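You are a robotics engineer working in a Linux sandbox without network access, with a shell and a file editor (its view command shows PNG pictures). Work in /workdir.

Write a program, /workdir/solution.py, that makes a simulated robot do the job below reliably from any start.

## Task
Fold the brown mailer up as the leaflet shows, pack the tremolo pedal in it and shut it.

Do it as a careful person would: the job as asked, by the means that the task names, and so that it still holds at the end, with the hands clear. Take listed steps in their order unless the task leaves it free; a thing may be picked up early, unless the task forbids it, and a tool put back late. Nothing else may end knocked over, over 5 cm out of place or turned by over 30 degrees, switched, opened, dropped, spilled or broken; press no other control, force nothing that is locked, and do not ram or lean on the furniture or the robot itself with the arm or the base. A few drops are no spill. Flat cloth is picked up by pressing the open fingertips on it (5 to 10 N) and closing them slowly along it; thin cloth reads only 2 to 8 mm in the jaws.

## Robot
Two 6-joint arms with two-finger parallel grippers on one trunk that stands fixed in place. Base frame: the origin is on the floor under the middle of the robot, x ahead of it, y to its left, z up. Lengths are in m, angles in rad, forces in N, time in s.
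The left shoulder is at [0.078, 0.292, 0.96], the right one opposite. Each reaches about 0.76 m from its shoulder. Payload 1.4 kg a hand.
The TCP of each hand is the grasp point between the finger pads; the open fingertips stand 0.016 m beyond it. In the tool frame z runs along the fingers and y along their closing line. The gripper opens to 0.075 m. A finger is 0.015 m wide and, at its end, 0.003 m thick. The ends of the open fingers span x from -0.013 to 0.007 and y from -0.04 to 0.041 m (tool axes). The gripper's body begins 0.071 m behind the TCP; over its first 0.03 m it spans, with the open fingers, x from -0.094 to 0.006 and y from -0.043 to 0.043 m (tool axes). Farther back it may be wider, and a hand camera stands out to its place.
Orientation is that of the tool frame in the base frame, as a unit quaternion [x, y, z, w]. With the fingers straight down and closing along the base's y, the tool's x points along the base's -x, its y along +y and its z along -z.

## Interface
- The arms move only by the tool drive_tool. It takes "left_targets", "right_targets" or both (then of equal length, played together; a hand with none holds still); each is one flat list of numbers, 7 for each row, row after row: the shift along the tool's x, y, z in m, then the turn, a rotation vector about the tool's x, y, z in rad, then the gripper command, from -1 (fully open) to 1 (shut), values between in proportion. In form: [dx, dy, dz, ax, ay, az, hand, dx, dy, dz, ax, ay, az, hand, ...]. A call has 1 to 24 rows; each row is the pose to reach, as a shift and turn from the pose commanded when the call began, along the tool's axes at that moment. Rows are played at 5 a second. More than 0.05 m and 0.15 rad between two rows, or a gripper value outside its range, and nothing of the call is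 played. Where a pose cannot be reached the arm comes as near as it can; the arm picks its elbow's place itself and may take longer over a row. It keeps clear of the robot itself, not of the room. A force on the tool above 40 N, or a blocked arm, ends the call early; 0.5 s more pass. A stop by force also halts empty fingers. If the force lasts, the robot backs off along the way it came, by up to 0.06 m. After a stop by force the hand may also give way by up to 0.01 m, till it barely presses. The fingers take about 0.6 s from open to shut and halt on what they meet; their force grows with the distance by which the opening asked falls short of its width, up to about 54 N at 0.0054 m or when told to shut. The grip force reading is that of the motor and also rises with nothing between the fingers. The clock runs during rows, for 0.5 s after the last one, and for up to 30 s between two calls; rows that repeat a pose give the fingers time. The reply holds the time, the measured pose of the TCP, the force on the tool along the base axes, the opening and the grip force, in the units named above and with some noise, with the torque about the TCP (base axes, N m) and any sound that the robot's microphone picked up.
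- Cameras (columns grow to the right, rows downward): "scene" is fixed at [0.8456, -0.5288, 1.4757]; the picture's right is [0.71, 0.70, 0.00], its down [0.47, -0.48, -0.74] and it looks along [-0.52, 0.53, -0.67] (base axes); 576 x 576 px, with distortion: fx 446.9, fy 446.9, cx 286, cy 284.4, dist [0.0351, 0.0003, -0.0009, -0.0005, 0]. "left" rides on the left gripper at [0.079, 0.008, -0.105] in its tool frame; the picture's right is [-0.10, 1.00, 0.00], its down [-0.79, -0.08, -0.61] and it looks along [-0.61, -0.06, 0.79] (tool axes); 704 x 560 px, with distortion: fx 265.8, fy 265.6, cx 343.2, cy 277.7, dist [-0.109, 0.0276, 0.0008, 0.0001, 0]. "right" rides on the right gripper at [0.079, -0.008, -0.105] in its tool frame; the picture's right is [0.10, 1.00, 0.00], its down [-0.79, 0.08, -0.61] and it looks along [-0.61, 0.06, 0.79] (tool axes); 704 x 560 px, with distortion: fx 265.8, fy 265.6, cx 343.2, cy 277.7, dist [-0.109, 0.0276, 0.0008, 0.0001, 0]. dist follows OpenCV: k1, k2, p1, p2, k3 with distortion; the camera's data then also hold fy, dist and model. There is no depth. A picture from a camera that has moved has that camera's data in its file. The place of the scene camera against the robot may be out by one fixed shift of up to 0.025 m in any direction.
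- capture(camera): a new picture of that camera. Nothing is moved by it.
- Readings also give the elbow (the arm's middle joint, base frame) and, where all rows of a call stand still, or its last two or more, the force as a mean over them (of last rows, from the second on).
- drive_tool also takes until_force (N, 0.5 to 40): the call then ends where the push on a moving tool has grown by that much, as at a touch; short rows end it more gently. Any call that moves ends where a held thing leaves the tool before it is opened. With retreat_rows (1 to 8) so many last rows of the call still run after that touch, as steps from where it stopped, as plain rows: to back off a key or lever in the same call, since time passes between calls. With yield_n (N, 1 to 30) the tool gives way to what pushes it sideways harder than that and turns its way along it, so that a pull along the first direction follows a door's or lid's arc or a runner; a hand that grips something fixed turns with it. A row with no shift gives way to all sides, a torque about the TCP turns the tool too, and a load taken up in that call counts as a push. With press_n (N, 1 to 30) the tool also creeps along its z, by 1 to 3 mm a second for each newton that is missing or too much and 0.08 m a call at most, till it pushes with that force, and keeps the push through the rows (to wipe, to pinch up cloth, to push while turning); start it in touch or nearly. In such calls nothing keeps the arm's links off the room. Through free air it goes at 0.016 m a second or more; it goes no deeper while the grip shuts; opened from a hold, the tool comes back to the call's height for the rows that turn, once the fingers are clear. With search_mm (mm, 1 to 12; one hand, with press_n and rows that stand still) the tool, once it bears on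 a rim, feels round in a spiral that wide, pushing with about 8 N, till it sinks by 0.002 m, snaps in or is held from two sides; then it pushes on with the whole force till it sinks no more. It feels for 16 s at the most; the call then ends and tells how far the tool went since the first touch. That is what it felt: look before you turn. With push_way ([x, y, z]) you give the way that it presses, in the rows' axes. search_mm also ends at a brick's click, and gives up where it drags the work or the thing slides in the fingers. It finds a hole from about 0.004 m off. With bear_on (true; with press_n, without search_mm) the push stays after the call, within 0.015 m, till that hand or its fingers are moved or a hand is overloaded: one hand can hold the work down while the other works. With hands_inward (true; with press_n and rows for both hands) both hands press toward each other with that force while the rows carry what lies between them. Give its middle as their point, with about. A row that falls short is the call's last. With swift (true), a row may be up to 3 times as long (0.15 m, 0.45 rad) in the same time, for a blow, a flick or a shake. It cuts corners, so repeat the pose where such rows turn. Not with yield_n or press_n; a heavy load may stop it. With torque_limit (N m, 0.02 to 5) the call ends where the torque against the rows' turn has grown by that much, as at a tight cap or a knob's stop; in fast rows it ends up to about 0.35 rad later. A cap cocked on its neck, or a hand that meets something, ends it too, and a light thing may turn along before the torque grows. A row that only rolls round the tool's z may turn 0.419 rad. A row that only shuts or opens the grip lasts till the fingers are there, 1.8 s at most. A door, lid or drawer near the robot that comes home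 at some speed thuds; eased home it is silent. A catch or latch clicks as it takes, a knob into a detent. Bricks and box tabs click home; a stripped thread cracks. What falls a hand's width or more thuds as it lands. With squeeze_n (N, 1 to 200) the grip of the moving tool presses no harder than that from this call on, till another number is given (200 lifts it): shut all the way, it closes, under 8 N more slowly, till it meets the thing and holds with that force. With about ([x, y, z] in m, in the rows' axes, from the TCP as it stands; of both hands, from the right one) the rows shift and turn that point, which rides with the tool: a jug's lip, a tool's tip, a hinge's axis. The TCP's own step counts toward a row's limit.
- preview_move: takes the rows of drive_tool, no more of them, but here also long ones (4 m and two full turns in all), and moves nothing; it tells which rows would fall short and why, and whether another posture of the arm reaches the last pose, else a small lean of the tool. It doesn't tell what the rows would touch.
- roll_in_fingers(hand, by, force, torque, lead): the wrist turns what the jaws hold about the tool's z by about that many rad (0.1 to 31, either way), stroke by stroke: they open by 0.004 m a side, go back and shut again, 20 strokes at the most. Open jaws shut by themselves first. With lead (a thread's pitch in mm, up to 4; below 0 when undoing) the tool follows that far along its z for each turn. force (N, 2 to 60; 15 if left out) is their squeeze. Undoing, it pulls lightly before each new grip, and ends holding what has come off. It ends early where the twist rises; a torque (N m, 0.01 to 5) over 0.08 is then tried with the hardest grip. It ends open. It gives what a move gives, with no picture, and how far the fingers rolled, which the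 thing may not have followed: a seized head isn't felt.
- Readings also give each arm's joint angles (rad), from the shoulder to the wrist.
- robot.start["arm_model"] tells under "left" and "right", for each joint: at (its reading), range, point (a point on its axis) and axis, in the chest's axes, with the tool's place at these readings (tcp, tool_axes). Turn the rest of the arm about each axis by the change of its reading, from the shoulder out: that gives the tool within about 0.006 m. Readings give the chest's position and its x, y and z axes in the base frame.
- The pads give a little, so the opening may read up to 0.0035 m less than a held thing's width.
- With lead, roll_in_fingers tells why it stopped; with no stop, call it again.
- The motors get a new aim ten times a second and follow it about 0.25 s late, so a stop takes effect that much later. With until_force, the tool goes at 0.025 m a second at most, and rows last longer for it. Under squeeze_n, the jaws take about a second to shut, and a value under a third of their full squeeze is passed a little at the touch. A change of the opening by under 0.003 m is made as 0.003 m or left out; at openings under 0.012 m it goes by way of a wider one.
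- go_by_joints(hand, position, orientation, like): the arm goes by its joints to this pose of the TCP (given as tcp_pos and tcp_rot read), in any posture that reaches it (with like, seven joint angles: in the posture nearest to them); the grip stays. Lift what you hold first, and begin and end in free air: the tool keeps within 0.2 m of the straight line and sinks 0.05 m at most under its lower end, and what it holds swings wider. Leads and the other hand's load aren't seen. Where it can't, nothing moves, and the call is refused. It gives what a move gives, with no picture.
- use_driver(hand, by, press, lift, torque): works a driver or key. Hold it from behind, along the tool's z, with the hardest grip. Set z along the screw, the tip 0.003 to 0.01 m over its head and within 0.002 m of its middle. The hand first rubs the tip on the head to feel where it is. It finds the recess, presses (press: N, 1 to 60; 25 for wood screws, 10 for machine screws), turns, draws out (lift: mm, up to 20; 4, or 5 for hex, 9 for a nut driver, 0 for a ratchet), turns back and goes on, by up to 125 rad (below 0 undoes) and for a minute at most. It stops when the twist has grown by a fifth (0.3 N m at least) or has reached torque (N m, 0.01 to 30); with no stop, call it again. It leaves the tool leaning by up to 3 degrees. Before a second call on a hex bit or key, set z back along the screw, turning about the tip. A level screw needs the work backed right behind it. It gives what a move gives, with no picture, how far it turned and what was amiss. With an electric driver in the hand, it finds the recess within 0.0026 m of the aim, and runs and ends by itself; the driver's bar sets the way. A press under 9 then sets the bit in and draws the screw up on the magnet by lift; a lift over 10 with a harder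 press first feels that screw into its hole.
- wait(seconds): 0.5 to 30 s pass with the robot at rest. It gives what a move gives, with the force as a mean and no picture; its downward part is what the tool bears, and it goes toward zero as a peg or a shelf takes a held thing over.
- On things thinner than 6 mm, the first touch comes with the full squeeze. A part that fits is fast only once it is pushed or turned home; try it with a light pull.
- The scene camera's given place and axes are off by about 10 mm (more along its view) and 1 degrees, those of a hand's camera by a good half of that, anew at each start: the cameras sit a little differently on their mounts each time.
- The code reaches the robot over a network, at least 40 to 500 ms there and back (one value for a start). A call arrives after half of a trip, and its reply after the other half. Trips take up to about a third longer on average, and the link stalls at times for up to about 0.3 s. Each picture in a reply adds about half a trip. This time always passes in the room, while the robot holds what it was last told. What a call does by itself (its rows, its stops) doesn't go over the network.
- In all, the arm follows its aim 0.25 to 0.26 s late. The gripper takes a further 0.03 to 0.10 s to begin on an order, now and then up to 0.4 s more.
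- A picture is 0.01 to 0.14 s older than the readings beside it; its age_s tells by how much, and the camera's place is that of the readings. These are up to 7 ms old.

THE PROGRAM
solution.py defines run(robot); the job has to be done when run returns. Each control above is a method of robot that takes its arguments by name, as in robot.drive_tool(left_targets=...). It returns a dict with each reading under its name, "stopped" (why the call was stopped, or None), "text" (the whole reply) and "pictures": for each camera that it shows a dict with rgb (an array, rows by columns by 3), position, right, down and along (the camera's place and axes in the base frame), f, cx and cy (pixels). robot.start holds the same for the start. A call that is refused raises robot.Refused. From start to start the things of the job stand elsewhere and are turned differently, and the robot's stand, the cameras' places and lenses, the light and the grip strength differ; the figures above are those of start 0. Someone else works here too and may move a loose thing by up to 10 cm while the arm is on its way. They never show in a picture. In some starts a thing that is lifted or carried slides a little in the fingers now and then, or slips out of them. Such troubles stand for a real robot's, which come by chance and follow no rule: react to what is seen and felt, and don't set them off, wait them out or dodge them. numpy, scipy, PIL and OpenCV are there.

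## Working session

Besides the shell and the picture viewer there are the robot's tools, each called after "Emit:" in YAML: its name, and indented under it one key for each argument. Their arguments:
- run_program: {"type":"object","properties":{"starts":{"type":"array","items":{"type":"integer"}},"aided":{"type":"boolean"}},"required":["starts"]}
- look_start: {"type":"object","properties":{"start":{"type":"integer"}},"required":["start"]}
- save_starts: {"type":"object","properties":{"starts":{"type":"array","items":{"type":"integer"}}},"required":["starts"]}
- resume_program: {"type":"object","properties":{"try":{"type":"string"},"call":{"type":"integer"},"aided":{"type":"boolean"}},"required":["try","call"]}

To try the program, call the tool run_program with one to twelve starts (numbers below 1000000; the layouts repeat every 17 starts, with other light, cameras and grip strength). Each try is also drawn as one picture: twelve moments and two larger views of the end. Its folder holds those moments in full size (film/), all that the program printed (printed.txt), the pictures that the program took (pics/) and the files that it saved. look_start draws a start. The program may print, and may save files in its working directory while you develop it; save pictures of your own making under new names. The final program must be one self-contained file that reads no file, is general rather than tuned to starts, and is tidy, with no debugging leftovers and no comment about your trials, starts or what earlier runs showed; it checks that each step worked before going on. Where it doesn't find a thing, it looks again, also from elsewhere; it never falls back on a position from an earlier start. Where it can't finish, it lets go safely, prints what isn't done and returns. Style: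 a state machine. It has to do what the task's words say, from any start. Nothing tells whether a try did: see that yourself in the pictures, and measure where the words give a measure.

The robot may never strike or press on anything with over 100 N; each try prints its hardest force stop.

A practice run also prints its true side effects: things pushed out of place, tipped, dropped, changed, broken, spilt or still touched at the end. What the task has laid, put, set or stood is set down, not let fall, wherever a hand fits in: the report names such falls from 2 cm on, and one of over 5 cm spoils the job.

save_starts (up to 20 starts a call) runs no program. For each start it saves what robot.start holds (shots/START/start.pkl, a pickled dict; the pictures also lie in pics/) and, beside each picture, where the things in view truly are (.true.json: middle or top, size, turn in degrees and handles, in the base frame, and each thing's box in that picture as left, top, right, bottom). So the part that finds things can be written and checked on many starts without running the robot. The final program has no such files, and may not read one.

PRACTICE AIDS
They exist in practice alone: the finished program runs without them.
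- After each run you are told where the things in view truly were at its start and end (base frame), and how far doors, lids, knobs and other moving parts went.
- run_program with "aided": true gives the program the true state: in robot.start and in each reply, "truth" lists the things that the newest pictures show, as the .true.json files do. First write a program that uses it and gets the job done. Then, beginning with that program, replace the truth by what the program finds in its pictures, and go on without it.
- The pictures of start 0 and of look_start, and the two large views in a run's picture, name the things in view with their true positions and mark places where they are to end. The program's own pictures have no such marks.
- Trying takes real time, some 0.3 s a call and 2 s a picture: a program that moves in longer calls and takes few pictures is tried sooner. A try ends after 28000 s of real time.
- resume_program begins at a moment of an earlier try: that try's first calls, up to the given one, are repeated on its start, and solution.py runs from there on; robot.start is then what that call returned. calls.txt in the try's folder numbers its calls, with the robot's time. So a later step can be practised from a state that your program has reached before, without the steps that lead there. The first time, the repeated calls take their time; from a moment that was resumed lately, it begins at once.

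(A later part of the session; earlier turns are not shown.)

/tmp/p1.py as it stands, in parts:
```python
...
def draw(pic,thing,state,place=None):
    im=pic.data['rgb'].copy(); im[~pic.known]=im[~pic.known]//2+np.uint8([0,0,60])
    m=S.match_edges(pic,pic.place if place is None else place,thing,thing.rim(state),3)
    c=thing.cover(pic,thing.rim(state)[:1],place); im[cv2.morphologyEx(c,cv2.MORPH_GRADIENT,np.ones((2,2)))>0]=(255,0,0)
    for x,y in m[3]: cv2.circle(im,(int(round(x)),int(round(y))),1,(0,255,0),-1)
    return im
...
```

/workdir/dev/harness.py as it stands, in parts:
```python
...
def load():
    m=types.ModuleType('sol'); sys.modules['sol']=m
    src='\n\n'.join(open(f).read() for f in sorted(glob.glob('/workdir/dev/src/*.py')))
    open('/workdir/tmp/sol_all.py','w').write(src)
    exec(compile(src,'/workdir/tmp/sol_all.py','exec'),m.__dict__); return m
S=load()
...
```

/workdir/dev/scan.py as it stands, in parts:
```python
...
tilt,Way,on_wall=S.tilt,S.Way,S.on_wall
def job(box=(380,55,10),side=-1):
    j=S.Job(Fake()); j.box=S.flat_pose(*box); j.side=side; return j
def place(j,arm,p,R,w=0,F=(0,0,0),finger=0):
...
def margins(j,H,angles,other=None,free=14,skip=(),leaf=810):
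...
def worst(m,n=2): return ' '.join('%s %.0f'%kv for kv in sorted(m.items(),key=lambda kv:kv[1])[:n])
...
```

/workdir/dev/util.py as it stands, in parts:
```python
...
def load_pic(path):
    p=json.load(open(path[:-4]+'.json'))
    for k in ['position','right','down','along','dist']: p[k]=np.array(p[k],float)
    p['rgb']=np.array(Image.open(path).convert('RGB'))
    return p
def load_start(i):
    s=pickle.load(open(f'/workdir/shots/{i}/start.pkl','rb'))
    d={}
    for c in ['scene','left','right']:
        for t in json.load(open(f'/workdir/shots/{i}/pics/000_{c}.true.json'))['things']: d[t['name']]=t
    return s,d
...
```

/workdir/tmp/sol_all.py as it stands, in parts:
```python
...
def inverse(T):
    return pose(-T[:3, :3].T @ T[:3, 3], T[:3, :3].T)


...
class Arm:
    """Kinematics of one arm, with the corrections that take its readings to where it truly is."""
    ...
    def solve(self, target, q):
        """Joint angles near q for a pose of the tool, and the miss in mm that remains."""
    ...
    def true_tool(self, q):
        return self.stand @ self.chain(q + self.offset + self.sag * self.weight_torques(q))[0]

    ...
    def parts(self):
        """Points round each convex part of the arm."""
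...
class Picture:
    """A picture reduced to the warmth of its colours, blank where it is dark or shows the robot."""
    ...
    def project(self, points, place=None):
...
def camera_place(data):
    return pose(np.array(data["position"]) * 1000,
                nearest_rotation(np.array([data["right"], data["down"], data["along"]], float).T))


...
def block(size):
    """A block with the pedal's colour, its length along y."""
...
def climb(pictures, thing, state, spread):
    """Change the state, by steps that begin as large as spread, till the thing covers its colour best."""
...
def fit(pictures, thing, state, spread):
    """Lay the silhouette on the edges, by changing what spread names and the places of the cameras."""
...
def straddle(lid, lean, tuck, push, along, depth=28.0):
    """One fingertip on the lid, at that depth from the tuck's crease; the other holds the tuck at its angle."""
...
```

```bash
cd /workdir; f() { awk -v a="$2" -v b="$3" '$0~a{p=1} p{print} p&&$0~b{exit}' runs/079_start$1/log.txt | cut -c1-${4:-130}; }; f 0 '^== free box again' '^== right wing' | tail -6; echo; f 6 '^== change hands' 'recovered'; echo;  f 3 '^== clear pedal' 'HITCH' | grep -v rest; echo; f 0 '^== back wall' 'HITCH'; f 0 'recovered call 128' '== start front';  f 3 '^== back wall' 'HITCH'; f 6 '^== back wall' '== start front'
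```

```text
   look#26 314 0.95 err [1.6, -1.3, 0.5] lt85/92 li95/87 0.5s
319 fold_wing: R[66,-100,109] F[0,0,1] w0 box[-2,1,0,0,1] 
320 fold_wing: R[38,-68,110] F[-1,-11,3] w0 box[0,4,3,0,1] L10 rw91
321 fold_wing: R[-10,-169,118] F[1,1,0] w0 box[-3,3,1,0,0] L2 rw50
   look#27 320 0.92 err [0.9, -1.7, 0.0] lt85/92 li95/87 L5/2 rw90/50 0.8s
== right wing call 324 t=858 lo90 lt92 lfe89 li87 lbe89 F90 B91 lw90 rfe89 ro90 rbe89 rt86 ri94 rw50

== change hands call 210 t=468 lfe-14 lbe-14 F91 B88 lw20 rfe89 ro90 rbe89 rt83 ri96
211 hold_front: R[-48,84,113] F[1,0,0] w44 box[1,2,0,0,0] 
212 hold_front: R[-50,33,37] F[-2,0,0] w44 box[1,2,0,0,0] 
213 hold_front: g60 R[-54,37,30] F[-2,2,24] w2 box[-2,2,-1,0,1] 
   look#16 203 0.84 err [0.3, -1.3, 0.3]  0.9s
216 flatten_wi: L[-5,-150,108] F[2,0,0] w0 
217 flatten_wi: L[1,-158,97] F[1,0,-2] w0 lw-4
   look#17 312 0.88 err [-0.1, 0.3, 0.2] lw-4/-4 0.8s
220 fold_ear: L[-74,-138,58] F[0,0,0] w0 
221 fold_ear: L[-18,-77,17] F[0,-3,1] w0 lfe117
222 fold_ear: L[0,-148,59] F[1,0,-1] w0 lfe58
223 fold_ear: L[67,-139,32] F[-2,0,1] w0 
224 fold_ear: L[14,-73,16] F[1,0,-1] w0 lbe105
225 fold_ear: L[-1,-149,56] F[0,0,-1] w0 lbe52
226 set_ears: L[0,-138,39] F[1,-1,0] w44 
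   !! stopped in row 15 (right hand): the force on the tool passed its limit at 40 N (the readings are from after the stop); the c
!!!! HITCH left ears a move was stopped: stopped in row 15 (right hand): the force on the tool passed its limit at 40 N (the readi
228 recover: L[4,-174,111] F[0,0,0] w43 lfe85 lbe87
229 recover: R[-51,-178,111] F[1,1,-1] w22 
230 rest: R[-4,-176,113] F[-1,-1,0] w22 L[1,173,115] F[-1,1,0] w43 
   look#18 383 0.83 err [-0.4, 0.3, -0.4] lfe-12/85 lbe-14/87 0.8s
== recovered call 233 t=529 lfe85 lbe87 F90 B88 lw-3 rfe89 ro90 rbe89 rt83 ri96

== clear pedal call 36 t=88 
37 place_blan: R[-249,-321,117] F[-1,0,2] w75 
   look#0 238 0.98 err [-0.2, -0.2, 0.1]  1.1s
40 slide_blan: R[413,91,75] F[-1,-1,-1] w0 L[294,301,72] F[1,0,0] w0 
41 slide_blan: R[409,90,2] F[-2,-1,14] w0 L[293,301,2] F[0,0,2] w0 
43 slide_blan: R[439,-88,2] F[2,3,2] w0 L[500,148,3] F[-4,4,9] w0 box[-11,-118,-30,0,1] 
44 slide_blan: R[440,-93,70] F[0,0,-1] w0 L[524,136,69] F[-1,0,-1] w0 box[-10,-123,-31,0,1] 
46 place_blan: R[0,-174,116] F[-2,0,0] w0 box[-22,24,17,0,1] 
   look#1 554 0.99 err [-1.2, -2.0, -0.1]  1.7s
49 slide_blan: R[457,-52,74] F[-1,-1,0] w0 L[310,232,73] F[2,-1,-1] w0 box[1,2,0,0,1] 
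50 slide_blan: R[455,-52,1] F[-1,-1,4] w0 L[309,230,2] F[0,0,2] w0 box[1,2,0,0,1] 
51 slide_blan: R[449,-79,1] F[3,2,8] w0 L[366,225,2] F[-3,1,3] w0 box[11,-13,-8,0,1] 
52 slide_blan: R[440,-92,70] F[0,1,0] w0 L[386,221,71] F[0,-1,0] w0 box[10,-16,-10,0,1] 
54 place_blan: R[1,-175,114] F[0,0,0] w0 box[-8,9,7,0,1] 
   look#2 543 1.00 err [-0.4, -2.0, 0.0]  1.2s
57 slide_blan: R[451,-81,73] F[0,0,1] w0 L[354,225,73] F[0,0,0] w0 box[0,2,0,0,1] 
58 slide_blan: R[449,-80,1] F[0,-1,4] w0 L[354,224,2] F[0,0,7] w0 box[0,2,0,0,1] 
59 slide_blan: R[448,-86,1] F[3,3,5] w0 L[366,224,2] F[-2,1,4] w0 box[3,0,-1,0,1] 
60 slide_blan: R[439,-93,72] F[-1,0,-1] w0 L[384,220,71] F[0,0,-1] w0 box[5,-1,-2,0,1] 
62 place_blan: R[0,-175,114] F[1,-1,0] w0 box[-4,6,5,0,1] 
   look#3 534 1.00 err [-0.8, -1.4, -0.3]  1.4s
65 slide_blan: R[449,-83,73] F[-2,0,0] w0 L[366,224,73] F[0,1,0] w0 
66 slide_blan: R[447,-83,1] F[2,0,6] w0 L[365,223,2] F[0,0,7] w0 
67 slide_blan: R[447,-87,1] F[3,3,6] w0 L[367,224,2] F[-2,0,8] w0 
68 slide_blan: R[441,-93,70] F[0,-1,-1] w0 L[385,219,71] F[1,-1,-1] w0 
!!!! HITCH place blank the blank would not slide into place

== back wall call 117 t=296 lbe-14 B87 lw22 rbe-14
118 lift_front: R[-109,-41,67] F[-1,0,1] w36 L[15,13,178] F[-1,1,0] w0 
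119 lift_front: L[116,15,170] F[-2,1,0] w0 box[1,0,0,10,9] B76
120 lift_front: R[-86,-39,30] F[1,0,2] w12 box[5,0,1,12,10] 
121 lift_front: L[-8,130,181] F[0,-1,0] w0 box[5,0,1,12,10] 
122 lift_front: g21 R[-88,-43,26] F[1,0,1] w6 box[2,-3,0,1,2] F28
!!!! HITCH start front wall the front wall was missed
== recovered call 128 t=340 lbe-14 F11 B76 lw22 rbe-14
129 lift_front: R[-111,-39,67] F[1,1,2] w36 L[39,13,183] F[0,0,2] w0 
130 lift_front: L[138,15,158] F[-1,1,0] w0 box[3,0,0,18,15] 
131 lift_front: R[-85,-40,32] F[1,1,2] w12 box[1,0,0,10,9] B69
132 lift_front: L[-9,130,181] F[1,-1,0] w0 box[1,0,0,10,9] 
133 lift_front: g54 R[-84,-39,32] F[-2,-1,5] w3 box[-6,0,0,0,0] F46
134 lift_front: g54 R[-35,-39,43] F[0,2,8] w2 box[3,3,0,0,1] F102 B73
135 lift_front: g54 R[-65,-37,41] F[0,1,1] w2 box[3,3,0,0,1] F62
136 lift_front: R[-69,-117,100] F[1,0,-1] w36 box[-11,2,0,0,0] F51
137 rest: R[0,-174,115] F[-1,0,0] w36 L[0,175,114] F[-1,0,1] w0 box[-11,2,0,0,0] 
   look#7 444 0.95 err [0.6, 0.0, 0.3] F51/51 1.2s
== start front wall call 140 t=380 lbe-12 F51 B73 lw22 rbe-12
== back wall call 150 t=372 B89 lw23 lbe-21 rbe-21
151 lift_front: R[-112,-39,68] F[-1,-1,1] w36 L[7,14,178] F[-1,1,0] w0 
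152 lift_front: L[109,16,171] F[0,1,0] w0 box[3,1,0,8,7] B78
153 lift_front: R[-85,-40,32] F[-1,1,1] w12 box[11,1,2,4,4] 
154 lift_front: L[-8,129,178] F[1,-1,0] w0 box[11,1,2,0,0] 
155 lift_front: R[-101,-52,13] F[0,-1,-1] w0 box[11,1,2,0,0] 
!!!! HITCH start front wall the front wall was missed
== back wall call 127 t=263 lbe-15 B87 lw21 rbe-15
128 lift_front: R[-112,-40,67] F[0,0,1] w36 L[14,12,181] F[-1,1,0] w0 
129 lift_front: L[116,13,169] F[-1,0,0] w0 box[2,0,0,10,9] B76
130 lift_front: R[-87,-39,32] F[0,0,-1] w12 box[5,1,1,11,10] 
131 lift_front: L[-10,129,178] F[1,-1,0] w0 box[5,1,1,11,10] 
132 lift_front: g60 R[-82,-39,37] F[0,0,5] w2 box[2,0,0,0,0] F43
133 lift_front: g60 R[-26,-36,49] F[1,-4,17] w2 box[15,3,1,0,0] F99
134 lift_front: g60 R[-60,-35,47] F[2,0,1] w2 box[13,4,0,0,0] F59
135 lift_front: R[-70,-118,101] F[1,1,-1] w36 box[-1,5,0,0,0] F48
136 rest: R[-1,-174,115] F[-2,0,0] w36 L[0,174,115] F[-2,0,0] w0 box[-1,5,0,0,0] 
   look#8 461 0.91 err [-1.0, -0.2, -0.0] F49/48 1.3s
== start front wall call 139 t=298 lbe-15 F48 B76 lw21 rbe-15
```

```bash
cd /workdir/dev; cat > /tmp/p2.py <<'E'
import sys; sys.path.insert(0,'/workdir/dev')
from harness import *
from util import load_pic
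from PIL import Image
import cv2
ims=[]
for f in ('079_start11/pics/021_right.png','079_start11/pics/044_right.png','079_start11/pics/022_scene.png','079_start0/pics/020_right.png','079_start0/pics/022_right.png'):
    if not os.path.exists('/workdir/runs/'+f): print(f,sorted(os.listdir('/workdir/runs/079_start0/pics'))[10:20]); continue
    d=load_pic('/workdir/runs/'+f); p=S.Picture(d,S.camera_place(d),(1,1),[])
    m=((p.warmth>1.0)&p.known).astype(np.uint8); m=cv2.morphologyEx(m,cv2.MORPH_OPEN,np.ones((7,7))); n,l,st,c=cv2.connectedComponentsWithStats(m); k=1+st[1:,4].argmax(); x,y=c[k].astype(int)
    r=int(max(st[k,2:4])*.75); cr=lambda a:cv2.resize(cv2.getRectSubPix(a,(2*r,2*r),(float(x),float(y))),(300,300))
    w=cv2.applyColorMap(np.clip(p.warmth/2*255,0,255).astype(np.uint8),cv2.COLORMAP_JET)[...,::-1].copy(); w[~p.known]=0
    ims.append(np.vstack([cr(d['rgb']),cr(w)]))
Image.fromarray(np.hstack(ims)).save('/workdir/tmp/a.png')
E
python3 /tmp/p2.py
```

```text
079_start0/pics/022_right.png ['005_scene.json', '005_scene.png', '007_left.json', '007_left.png', '008_right.json', '008_right.png', '011_left.json', '011_left.png', '012_right.json', '012_right.png']
```

View /workdir/tmp/a.png

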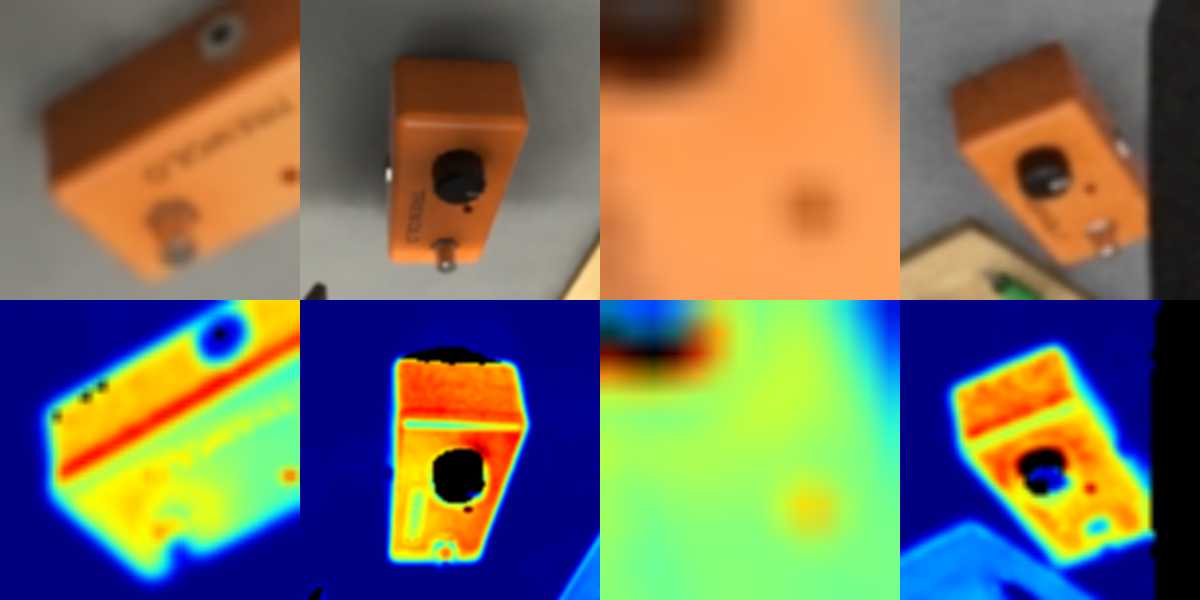

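```bash
cd /workdir/dev; cat > /tmp/p3.py <<'E'
import sys; sys.path.insert(0,'/workdir/dev'); sys.path.insert(0,'/tmp')
from harness import *
from util import load_pic
from p1 import draw
from PIL import Image
import cv2
def getpic(run,f,play):
    arms,_=pickle.load(open('/workdir/runs/%s/trace.pkl'%run,'rb')); a=arms[-1]
    st=pickle.load(open('/workdir/shots/%s/start.pkl'%run.split('start')[1],'rb')); a0=S.Arm(st,-1)
    d=load_pic('/workdir/runs/%s/pics/%s'%(run,f)); q=a.solve(S.camera_place(d)@S.inverse(a0.mount),a.home)[0]; a.q=q; a.opening=75
    return S.Picture(d,a.true_tool(q)@a.mount,play,a.parts())
if __name__=='__main__':
  ims=[]
  for run,f,tr in (('079_start11','021_right.png',(581,-78,-138)),('079_start11','024_right.png',(581,-78,-138)),('079_start11','044_right.png',(581,-78,-138)),('079_start0','020_right.png',(665,-64,-55))):
    row=[]
    for size,play in (((44,94,32),(1,.25)),((44,94,32),(5,1)),((42,92,31),(5,1))):
        P=S.block(size); p=getpic(run,f,play); g=dict(zip(('x','y','turn'),tr))
        g=S.fit([p],P,S.climb([p],P,g,{"x": 8, "y": 8, "turn": 10}),S.PLACE_SPREAD)
        print(f,size,play,g.hits,round(g.share,2),np.round(list(g.state.values())),(g.places[0]-p.place)[:3,3].round(1))
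        im=draw(p,P,g.state,g.places[0]); c=p.project(np.array([g.state['x'],g.state['y'],756.]),g.places[0])
        row.append(cv2.resize(cv2.getRectSubPix(im,(180,180),tuple(map(float,c))),(300,300)))
    ims.append(np.vstack(row))
  Image.fromarray(np.hstack(ims)).save('/workdir/tmp/a.png')
E
python3 /tmp/p3.py; python3 -c "
from util import *
print(load_start(11)[1]['tremolo pedal'])"
```

```text
021_right.png (44, 94, 32) (1, 0.25) 56 0.45 [ 580.  -83. -140.] [-0.   0.   0.2]
021_right.png (44, 94, 32) (5, 1) 90 0.83 [ 586.  -78. -141.] [-3.6 -1.5  8.7]
021_right.png (42, 92, 31) (5, 1) 96 0.76 [ 583.  -80. -140.] [-2.3 -0.8  5.1]
024_right.png (44, 94, 32) (1, 0.25) 65 0.71 [ 580.  -83. -140.] [ 0.  -0.   0.3]
024_right.png (44, 94, 32) (5, 1) 64 0.78 [ 585.  -79. -140.] [-1.4 -1.9  4.1]
024_right.png (42, 92, 31) (5, 1) 66 0.79 [ 580.  -81. -141.] [-1.2 -1.1  2.6]
044_right.png (44, 94, 32) (1, 0.25) 82 0.53 [ 581.  -87. -138.] [-0.   0.   1.2]
044_right.png (44, 94, 32) (5, 1) 142 0.94 [ 582.  -91. -139.] [-1.3  2.1  8.6]
044_right.png (42, 92, 31) (5, 1) 146 0.94 [ 579.  -88. -139.] [-0.8  1.5  3. ]
020_right.png (44, 94, 32) (1, 0.25) 69 0.73 [669. -48. -53.] [ 0.  -0.   0.2]
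020_right.png (44, 94, 32) (5, 1) 104 0.92 [682. -43. -55.] [-4.9 -1.8  6.7]
020_right.png (42, 92, 31) (5, 1) 113 0.97 [677. -45. -54.] [-3.2 -1.2  5. ]
{'name': 'tremolo pedal', 'centre': [0.581, -0.078, 0.756], 'size': [0.094, 0.044, 0.033], 'yaw': -48.0, 'tilt': 0, 'foot_top_z': [0.74, 0.773], 'box': [481, 330, 527, 364]}
```

View /workdir/tmp/a.png

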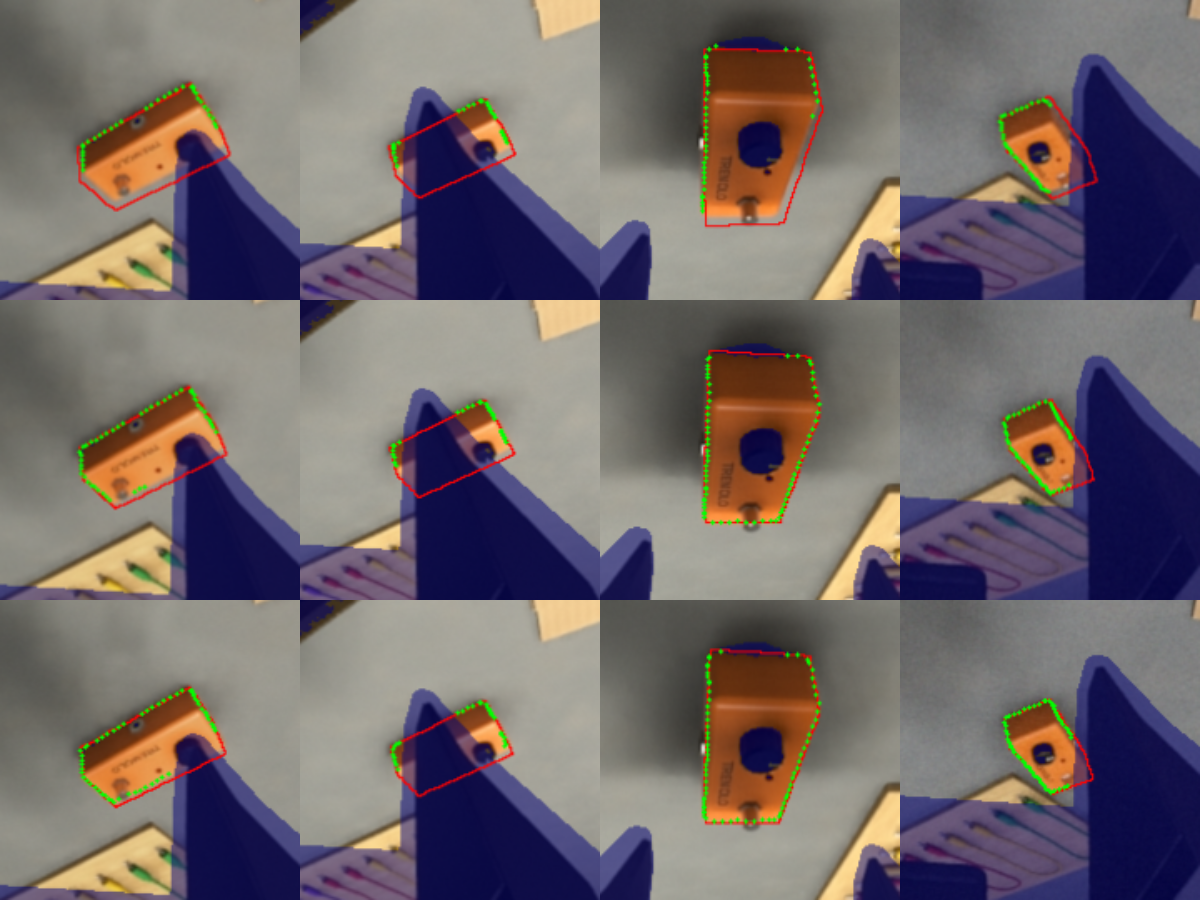

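```bash
cd /workdir/dev; cat > /tmp/s1.py <<'E'
import sys; sys.path.insert(0,'/workdir/dev')
from scan import *
j=job((420,20,0)); A0={'front':90,'back':90}
for s in (1,-1): A0.update({('outer',s):90,('top',s):88,('inner',s):92,('front ear',s):90,('back ear',s):90,('wing',s):90})
others=[]
for L,lean,T in ((20,12,130),(45,25,125),(58,32,120)):
    w=S.straddle(L,lean,T,3,3); others.append(({**A0,'lid':L,'tuck':T},place(j,j.work,w.p,w.R,w.width,w.force,-1)))
for p in ((-50,-5,38),(-50,15,38)):
  out=[]
  for c in itertools.product((-45,-55,-65),(0,),(0,-20,-40,20),(40,52,64,76)):
    H=place(j,j.hold,p,tilt(*c),0); m={}
    for a,o in others:
        for k,v in margins(j,H,a,o).items(): m[k]=min(m.get(k,99),v)
    out.append((min(m.values()),c,m))
  out.sort(key=lambda x:-x[0]); print(p)
  for v,c,m in out[:6]: print('  ',c,worst(m,4))
E
python3 /tmp/s1.py; cd /workdir; grep -h 'set_ears' runs/079_start{0,3,6}/log.txt | cut -c1-120 | grep -v ',-13[89],\|,-14[0-9],'; grep -h 'hold_front.* g' runs/079_start{0,3,6}/log.txt | cut -c1-100; grep -h 'fold_wing' runs/079_start{0,3,6}/log.txt | grep 'w1[0-9][0-9]\|w9[0-9]' | cut -c1-100
```

```text
(-50, -5, 38)
   (-65, 0, 0, 76) body 5 cmdhands 10 j6 11 f-10~F 14
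   (-65, 0, -20, 76) cmdhands 5 f-10~F 9 hands 10 body 19
   (-65, 0, 0, 64) j4 0 f-10~F 2 body 6 cmdhands 10
   (-65, 0, -20, 64) f-10~F -1 cmdhands 7 j4 8 f11~lo 11
   (-45, 0, 20, 40) f10~F -2 plate~L -2 plate~T -2 f11~lfe -2
   (-45, 0, 20, 52) f-10~F -2 f-11~lo -1 hands -1 f-11~lt -0
(-50, 15, 38)
   (-65, 0, -20, 76) f-10~F 9 j4 12 cmdhands 13 body 18
   (-65, 0, 0, 76) body 4 j4 5 f-10~F 14 cmdhands 14
   (-65, 0, -40, 76) cmdhands 2 hands 4 f-10~F 7 table 20
   (-55, 0, 0, 76) cmdhands 1 j6 7 hands 8 f-10~F 10
   (-65, 0, -40, 64) f-10~F 0 cmdhands 9 j4 10 hands 11
   (-65, 0, -20, 64) f-10~F -1 j4 2 f11~lo 9 f11~lfe 10
167 set_ears: R[0,-137,39] F[2,0,-1] w44 
169 set_ears: R[6,-64,11] F[1,-7,7] w74 B61 rfe165 rbe172
170 set_ears: R[0,-169,86] F[0,0,-1] w41 B67 rfe95 rbe99
230 set_ears: L[3,-70,11] F[3,-14,10] w73 lfe164 lbe168 F89 B80 lw-9 L-6 rt86 ri93
231 set_ears: L[0,-169,89] F[1,-1,1] w40 lfe95 B88 lw-3 L0
203 set_ears: R[6,-66,11] F[1,-8,4] w74 B67 rbe171 rfe163
204 set_ears: R[-1,-170,86] F[1,0,0] w40 rbe98 rfe94
263 set_ears: L[4,-72,11] F[0,-15,12] w73 L-7 B81 lw-8 lbe169 F88 lfe163
264 set_ears: L[-1,-171,88] F[0,0,-1] w39 L-1 B88 lw-3 lfe94
168 set_ears: R[6,-66,13] F[1,-8,6] w74 B65 rfe162 rbe165
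169 set_ears: R[-1,-171,88] F[2,0,-1] w40 rfe92 rbe94
245 set_ears: L[-1,-137,38] F[1,0,-1] w44 
247 set_ears: L[3,-66,11] F[2,-14,12] w73 box[-1,-2,1,0,0] lfe164 lbe170 B79 lw-10 L-4
248 set_ears: L[-1,-168,86] F[0,0,0] w40 box[-1,-2,1,0,1] lfe95 B88 lw-3 L-1
158 hold_front: g54 L[-51,37,31] F[-1,1,22] w3 box[2,0,0,0,1] 
215 hold_front: g54 R[-51,36,29] F[-1,2,24] w3 
298 hold_front: g54 R[-50,34,37] F[0,1,22] w3 
316 hold_front: g54 L[-49,35,39] F[-1,2,20] w3 box[2,1,0,0,0] 
192 hold_front: g50 L[-50,39,31] F[-1,2,23] w2 
248 hold_front: g50 R[-49,39,29] F[-2,5,24] w2 box[2,3,1,0,1] 
320 hold_front: g50 R[-49,38,37] F[-1,2,22] w2 
338 hold_front: g50 L[-51,37,39] F[0,3,23] w2 
157 hold_front: g59 L[-52,35,31] F[1,0,19] w2 F90
213 hold_front: g60 R[-54,37,30] F[-2,2,24] w2 box[-2,2,-1,0,1] 
236 hold_front: g60 R[-55,44,25] F[-1,1,24] w2 box[-3,0,-1,0,1] 
300 hold_front: g60 R[-51,42,34] F[-1,0,19] w2 box[-2,0,0,0,1] 
318 hold_front: g60 L[-51,35,39] F[1,-1,19] w2 box[0,2,0,0,1] 
302 fold_wing: L[20,-48,110] F[0,0,1] w0 lw136
303 fold_wing: L[-9,-171,118] F[-2,0,1] w0 lw91
320 fold_wing: R[38,-68,110] F[-1,-11,3] w0 box[0,4,3,0,1] L10 rw91
324 fold_wing: L[20,-48,111] F[-1,-1,0] w0 lw134
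325 fold_wing: L[-9,-172,120] F[-1,1,-1] w0 lw90
342 fold_wing: R[20,-47,112] F[0,-1,0] w0 rw136
343 fold_wing: R[-8,-171,120] F[-2,0,0] w0 rw90
304 fold_wing: L[19,-47,111] F[0,-1,0] w0 lw136
305 fold_wing: L[-9,-169,119] F[0,1,0] w0 lw90
322 fold_wing: R[17,-51,106] F[0,-1,1] w0 rw129
323 fold_wing: R[-12,-174,117] F[0,-1,0] w0 rw90
```

```bash
cd /workdir; ls; ls dev dev/src; wc -l dev/src/*.py; cat dev/src/a_base.py
```

```text
dev
pics
runs
shots
solution.py
start0
tmp
dev:
__pycache__
body.py
body2.py
clear.py
exp.py
fing.py
fit0.py
fit1.py
fit2.py
fk.sh
geo.py
harness.py
head.py
lib0.py
log.txt
model.py
mont.py
poses.py
scan.py
src
src_old1
sum.sh
texts.txt
top.py
top2.py
util.py
v.sh
w.sh

dev/src:
a_base.py
b_sight.py
b_teyes.py
c_handling.py
d_folding.py
e_job.py
  392 dev/src/a_base.py
  224 dev/src/b_sight.py
  142 dev/src/b_teyes.py
  119 dev/src/c_handling.py
  296 dev/src/d_folding.py
  191 dev/src/e_job.py
 1364 total
import re
from collections import Counter
from contextlib import suppress
from dataclasses import dataclass
from itertools import product

import cv2
import numpy as np
from scipy.ndimage import map_coordinates
from scipy.optimize import least_squares
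from scipy.spatial.transform import Rotation

LEFT, RIGHT = 1, -1
NAME = {LEFT: "left", RIGHT: "right"}
TABLE_Z = 740.0


class Failed(Exception):
    """The job cannot be finished."""


class Hitch(Exception):
    """A step did not work, and may be tried again."""


# ---------------------------------------------------------------- poses

def rotation(vector):
    return cv2.Rodrigues(np.asarray(vector, float))[0]


def rotation_vector(R):
    return Rotation.from_matrix(R).as_rotvec()


def rx(degrees):
    return rotation([np.radians(degrees), 0, 0])


def ry(degrees):
    return rotation([0, np.radians(degrees), 0])


def rz(degrees):
    return rotation([0, 0, np.radians(degrees)])


def pose(p=(0, 0, 0), R=np.eye(3)):
    T = np.eye(4)
    T[:3, :3], T[:3, 3] = R, p
    return T


def inverse(T):
    return pose(-T[:3, :3].T @ T[:3, 3], T[:3, :3].T)


def apply(T, points):
    return np.asarray(points, float) @ T[:3, :3].T + T[:3, 3]


def flat_pose(x, y, degrees):
    """A frame that lies on the table."""
    return pose([x, y, TABLE_Z], rz(degrees))


def heading(T):
    return np.degrees(np.arctan2(T[1, 0], T[0, 0]))


def nearest_rotation(R):
    u, _, vt = np.linalg.svd(R)
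    return u @ vt


# ---------------------------------------------------------------- the mailer

CARD = 2.7
WALL_U, WALL_END, LID_END, TUCK_END = 46.4, 104.5, 194.0, 246.0
EAR_V, EAR_END, WING_V = 80.0, 123.0, 72.2
OUTER_V, TOP_V, INNER_V, SIDE_END = 83.3, 141.4, 148.0, 204.7
HEIGHT = WALL_END - WALL_U


@dataclass
class Panel:
    parent: object      # key of the panel that it hangs on
    hinge: tuple        # a point of its crease, in the flat blank
    axis: tuple         # the axis about which it folds
    outline: np.ndarray


def make_panels():
    def whole(half):
        half = np.array(half, float)
        return np.vstack([half, half[::-1] * [1, -1]])

    notch = [(-WALL_END, 10.5), (-100.5, 9.7), (-97.1, 7.4), (-94.8, 4), (-94, 1)]
    tuck = [(TUCK_END, 48), (244.6, 55.5), (240.4, 62), (234.2, 66), (227, 67.5), (LID_END, 67.5)]
    ear = np.array([(50, EAR_V), (50, 120), (53, EAR_END), (86.3, EAR_END), (101.3, 98), (102, EAR_V)])
    wing = np.array([(107, WING_V), (110, 87), (117.6, 100), (130, 112), (145, 121.3), (169.2, 121.3),
                     (187.2, WING_V)])
    outer = np.array([(47.7, OUTER_V), (47.7, TOP_V), (-47.7, TOP_V), (-47.7, OUTER_V)])
    top = np.array([(43.5, TOP_V), (43.5, INNER_V), (-43.5, INNER_V), (-43.5, TOP_V)])
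    inner = np.array([(43.5, INNER_V), (41, SIDE_END), (9, SIDE_END), (9, 207), (-9, 207), (-9, SIDE_END),
                      (-41, SIDE_END), (-43.5, INNER_V)])
    panels = {
        "base": Panel(None, (0, 0), (0, 0), whole([(WALL_U, OUTER_V), (-WALL_U, OUTER_V)])),
        "front": Panel("base", (-WALL_U, 0), (0, 1), whole([(-WALL_U, EAR_V), (-WALL_END, EAR_V)] + notch)),
        "back": Panel("base", (WALL_U, 0), (0, -1), whole([(WALL_END, EAR_V), (WALL_U, EAR_V)])),
        "lid": Panel("back", (WALL_END, 0), (0, -1), whole([(LID_END, WING_V), (WALL_END, WING_V)])),
        "tuck": Panel("lid", (LID_END, 0), (0, -1), whole(tuck)),
    }
    for s in (LEFT, RIGHT):
        panels["front ear", s] = Panel("front", (0, s * EAR_V), (s, 0), ear * [-1, s])
        panels["back ear", s] = Panel("back", (0, s * EAR_V), (s, 0), ear * [1, s])
        panels["wing", s] = Panel("lid", (0, s * WING_V), (s, 0), wing * [1, s])
        panels["outer", s] = Panel("base", (0, s * OUTER_V), (s, 0), outer * [1, s])
        panels["top", s] = Panel(("outer", s), (0, s * TOP_V), (s, 0), top * [1, s])
        panels["inner", s] = Panel(("top", s), (0, s * INNER_V), (s, 0), inner * [1, s])
    return panels


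PANELS = make_panels()
CREASES = [key for key, panel in PANELS.items() if panel.parent]


def panel_poses(angles):
    """For each panel, the motion that takes it from the flat blank to where these crease angles put it."""
    poses = {"base": np.eye(4)}
    for key, panel in PANELS.items():
        if panel.parent:
            R = rotation(np.radians(angles.get(key, 0.0)) * np.array([*panel.axis, 0]))
            hinge = np.array([*panel.hinge, CARD / 2])
            poses[key] = poses[panel.parent] @ pose(hinge - R @ hinge, R)
    return poses


# ---------------------------------------------------------------- the arms

TIP = pose([1, 0, 16])      # midway between the fingertips, in the tool frame
OPEN = 75.0
COMPLIANCE = 1e-3 / np.array([240, 300, 250, 15, 13.5, 10])      # of the joints, rad per N mm
LINK_MASS = (1.47, 0.98, 0.47, 0.4, 0.7)
MOVING_JOINTS = [0, 1, 3, 4, 5, 6]
FINGER = ([(7, 3, 16), (-6, 3, 16), (-40, 11, -20), (10, 11, -20)],
          [(-40, 11, -20), (10, 11, -20), (15, 23, -55), (-90, 23, -55), (-90, 20, -46)])      # x, thickness, z


@dataclass
class Row:
    commanded: np.ndarray   # the pose that the arm is told
    goal: np.ndarray        # the pose that the fingertips are to take by it
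    width: float
    force: np.ndarray       # what they are to exert
    contact: np.ndarray     # and where, in their own frame


class Arm:
    """Kinematics of one arm, with the corrections that take its readings to where it truly is."""

    def __init__(self, start, side):
        self.name = NAME[side]
        model = start["arm_model"][self.name]
        chest = pose(np.array(start["chest position"]) * 1000, nearest_rotation(np.array(start["chest axes"]).T))
        self.home = np.array(model["at"])[MOVING_JOINTS]
        self.limits = np.array(model["range"])[MOVING_JOINTS]
        self.points = apply(chest, np.array(model["point"])[MOVING_JOINTS] * 1000)
        axes = np.array(model["axis"])[MOVING_JOINTS] @ chest[:3, :3].T
        self.axes = axes / np.linalg.norm(axes, axis=1)[:, None]
        self.tool = chest @ pose(np.array(model["tcp"]) * 1000, nearest_rotation(np.array(model["tool_axes"]).T))
        self.offset, self.sag = np.zeros(6), np.zeros(6)
        self.stand = np.eye(4)
        self.read(start)
        self.mount = inverse(self.reading) @ camera_place(start["pictures"][self.name])
        self.stay(OPEN)

    def read(self, reply):
        self.reading = pose(np.array(reply[self.name + "_tcp_pos"]) * 1000,
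                            Rotation.from_quat(reply[self.name + "_tcp_rot"]).as_matrix())
        self.q = self.solve(self.reading, np.array(reply[self.name + "_joint angles"])[MOVING_JOINTS])[0]
        self.felt = np.array(reply[self.name + "_wrist_force"])
        self.opening = reply[self.name + "_width"] * 1000

    def stay(self, width=None):
        """Take the measured pose as the commanded one."""
        self.commanded = self.reading
        self.row = Row(self.reading, self.tip(), self.row.width if width is None else width, np.zeros(3), np.zeros(3))

    def chain(self, q):
        T, points, axes = np.eye(4), [], []
        for point, axis, angle in zip(self.points, self.axes, q - self.home):
            points.append(apply(T, point))
            axes.append(T[:3, :3] @ axis)
            R = rotation(axis * angle)
            T = T @ pose(point - R @ point, R)
        return T @ self.tool, np.array(points), np.array(axes)

    def solve(self, target, q):
        """Joint angles near q for a pose of the tool, and the miss in mm that remains."""
        q = np.array(q, float)
        for _ in range(40):
            T, points, axes = self.chain(q)
            miss = np.r_[target[:3, 3] - T[:3, 3], 200 * rotation_vector(target[:3, :3] @ T[:3, :3].T)]
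            if np.abs(miss).max() < 0.01:
                break
            J = np.vstack([np.cross(axes, T[:3, 3] - points).T, 200 * axes.T])
            step = np.linalg.solve(J.T @ J + 10 * np.eye(6), J.T @ miss)
            q += step * min(1, 0.4 / np.abs(step).max())
        return q, np.linalg.norm(miss)

    def weight_torques(self, q):
        T, points, axes = self.chain(q)
        centres = [*((points[1:4] + points[2:5]) / 2), points[5], apply(T, [-40, 0, -110])]
        torques = np.zeros(6)
        for link, (centre, mass) in enumerate(zip(centres, LINK_MASS), 2):
            torques[:link] += np.sum(np.cross(centre - points[:link], [0, 0, -9.81e-3 * mass]) * axes[:link], 1)
        return torques

    def true_tool(self, q):
        return self.stand @ self.chain(q + self.offset + self.sag * self.weight_torques(q))[0]

    def tip(self):
        return self.true_tool(self.q) @ TIP

    def joints_for(self, tip, q, force=np.zeros(3), contact=np.zeros(3)):
        """The joint angles to ask for so that the fingertips are at tip and push with force at contact."""
        q, miss = self.solve(inverse(self.stand) @ tip @ inverse(TIP), q)
        T, points, axes = self.chain(q)
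        strain = COMPLIANCE * (np.cross(axes, apply(T @ TIP, contact) - points) @ force)
        return q - self.offset - self.sag * self.weight_torques(q) + strain, miss

    def parts(self):
        """Points round each convex part of the arm."""
        T = self.true_tool(self.q)
        parts = [[(x, y, z) for x in (-94, 12) for y in (-63, 63) for z in (-55, -85)]]
        for sign in (-1, 1):
            parts += [[(x, sign * (self.opening / 2 + y * thickness), z) for x, thickness, z in piece for y in (0, 1)]
                      for piece in FINGER]
        parts = [apply(T, part) for part in parts]
        _, points, axes = self.chain(self.q + self.offset)
        centres = [apply(T, [-44, 0, -100])]
        for point, axis in zip(points[4:0:-1], axes[4:0:-1]):
            centres.append(point + axis * ((centres[-1] - point) @ axis))
        rods = [(a, b, 38) for a, b in zip(centres, centres[1:])]
        rods += [(centres[1] - 70 * axes[4], centres[1] + 70 * axes[4], 28), (*apply(T, [(0, 0, -130), (90, 0, -118)]), 14)]
        cube = np.array([(x, y, z) for x in (-1, 1) for y in (-1, 1) for z in (-1, 1)])
        return parts + [np.r_[a + size * cube, b + size * cube] for a, b, size in rods]

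    def room_at(self, tip):
        """How far the tightest joint is from its end with the fingertips at that pose, in degrees."""
        q, miss = self.joints_for(tip, self.home)
        return np.degrees(np.minimum(q - self.limits[:, 0], self.limits[:, 1] - q).min()) - miss


def tilt(out=0, back=0, yaw=0, turn=0):
    """A hand's orientation: fingers down, turned by yaw, leant toward +u (back), then toward -v (out), turned again."""
    return rz(turn) @ rx(out) @ ry(back) @ rz(yaw) @ np.diag([-1.0, 1, -1])


@dataclass
class Way:
    """A waypoint in the mailer's frame. What is left out stays as it is."""
    p: object = None        # where the working point of the fingers goes
    R: object = None
    width: float = None
    force: object = None    # what the fingers are to exert there
    finger: int = 0         # the working point is on the tip of this finger (along the tool's y), 0: between them
    x: float = 0.0          # and this far along the tip


class Body:
    """Moves the hands in the mailer's frame. Moves are written for its right side and mirrored for the left."""

    def __init__(self, robot):
        self.robot = robot
        self.arms = {side: Arm(robot.start, side) for side in (LEFT, RIGHT)}
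        self.box = np.eye(4)
        self.side = RIGHT
        self.clicked = False

    @property
    def work(self):
        return self.arms[self.side]

    @property
    def hold(self):
        return self.arms[-self.side]

    def mirrored(self, T):
        flip = np.diag([1.0, -self.side, 1, 1])
        return flip @ T @ flip

    def to_world(self, T):
        return self.box @ self.mirrored(T)

    def to_box(self, T):
        return self.mirrored(inverse(self.box) @ T)

    def box_vector(self, vector):
        return self.box[:3, :3].T @ vector * [1, -self.side, 1]

    def where(self, arm, finger=0, x=0.0):
        return apply(self.to_box(arm.tip()), [x, finger * arm.row.width / 2, 0])

    def call(self, name, **arguments):
        reply = getattr(self.robot, name)(**arguments)
        for arm in self.arms.values():
            if arm.name + "_tcp_pos" in reply:
                arm.read(reply)
        return reply

    def plan(self, arm, ways, step, turn):
        """The rows that take an arm through the waypoints."""
        rows, q, last = [], arm.q, arm.row
        mirror = np.array([1, -self.side, 1])
        for way in ways:
            T, force = self.to_box(last.goal), self.box_vector(last.force)
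            R, width, push = (new if new is not None else old for new, old in
                              ((way.R, T[:3, :3]), (way.width, last.width), (way.force, force)))
            start = apply(T, [way.x, way.finger * last.width / 2, 0])
            shift = np.zeros(3) if way.p is None else np.array(way.p, float) - start
            spin = rotation_vector(T[:3, :3].T @ R)
            contact = last.contact if way.p is None else np.array([way.x, way.finger * width / 2, 0]) * mirror
            count = int(np.ceil(max(np.linalg.norm(shift) / step, np.degrees(np.linalg.norm(spin)) / turn,
                                    np.linalg.norm(push - force) / 3,
                                    np.linalg.norm(contact - last.contact) * np.linalg.norm(force) / 250,
                                    abs(width - last.width) / (8 if way.finger else 25), 0.5)))
            for t in np.arange(1, count + 1) / count:
                opening = last.width + t * (width - last.width)
                R_t = T[:3, :3] @ rotation(t * spin)
                goal = self.to_world(pose(start + t * shift - R_t @ [way.x, way.finger * opening / 2, 0], R_t))
                row = Row(None, goal, opening, self.box[:3, :3] @ ((force + t * (push - force)) * mirror),
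                          last.contact + t * (contact - last.contact))
                q, _ = arm.joints_for(goal, q, row.force, row.contact)
                row.commanded = arm.chain(q)[0]
                rows.append(row)
            last = rows[-1]
        return rows

    def move(self, work=(), hold=(), step=25.0, turn=7.0, settle=0, **options):
        """Play waypoints for either hand or both."""
        plans = {arm: self.plan(arm, ways, step, turn) for arm, ways in ((self.work, work), (self.hold, hold)) if ways}
        steps = [{arm: rows[min(k, len(rows) - 1)] for arm, rows in plans.items()}
                 for k in range(max(map(len, plans.values())) + settle)]
        while steps:
            targets, done = first_call(steps)
            reply = self.call("drive_tool", **options,
                              **{arm.name + "_targets": numbers(arm, rows) for arm, rows in targets.items()})
            self.clicked |= "click" in reply["text"]
            if reply["stopped"] and "left the tool" in reply["text"]:
                steps = steps[done[int(re.search(r"in row (\d+)", reply["text"])[1]) - 1] - 1:]
                for arm in self.arms.values():
                    arm.commanded = arm.reading
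                steps = [{**{arm: arm.row for arm in self.arms.values()}, **step} for step in steps]
            elif reply["stopped"]:
                for arm in self.arms.values():
                    arm.stay()
                raise Hitch("a move was stopped: " + reply["stopped"])
            else:
                for arm, row in steps[done[-1] - 1].items():
                    arm.row, arm.commanded = row, row.commanded
                steps = steps[done[-1]:]
                if "out of reach" in reply["text"]:
                    raise Hitch("a pose was out of reach")


def first_call(steps):
    """As many of the steps as fit into one call, cut into short enough rows; and the step that each row is of."""
    last = {arm: arm.commanded for arm in steps[0]}
    rows, done = {arm: [] for arm in last}, []
    for number, step in enumerate(steps, 1):
        changes = {arm: inverse(last[arm]) @ row.commanded for arm, row in step.items()}
        count = 1 + int(max(max(np.linalg.norm(T[:3, 3]) / 45, np.linalg.norm(rotation_vector(T[:3, :3])) / 0.14)
                            for T in changes.values()))
        if len(done) + count > 24:
            break
        for arm, T in changes.items():
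            rows[arm] += [(last[arm] @ pose(t * T[:3, 3], rotation(t * rotation_vector(T[:3, :3]))), step[arm].width)
                          for t in np.arange(1, count + 1) / count]
            last[arm] = step[arm].commanded
        done += [number] * count
    if not done:
        raise Hitch("a pose lies too far from the one before it")
    return rows, done


def numbers(arm, rows):
    """Poses and openings in the form that drive_tool takes."""
    changes = [(inverse(arm.commanded) @ T, width) for T, width in rows]
    return [float(n) for T, width in changes
            for n in (*T[:3, 3] / 1000, *rotation_vector(T[:3, :3]), 1 - 2 * width / OPEN)]
```

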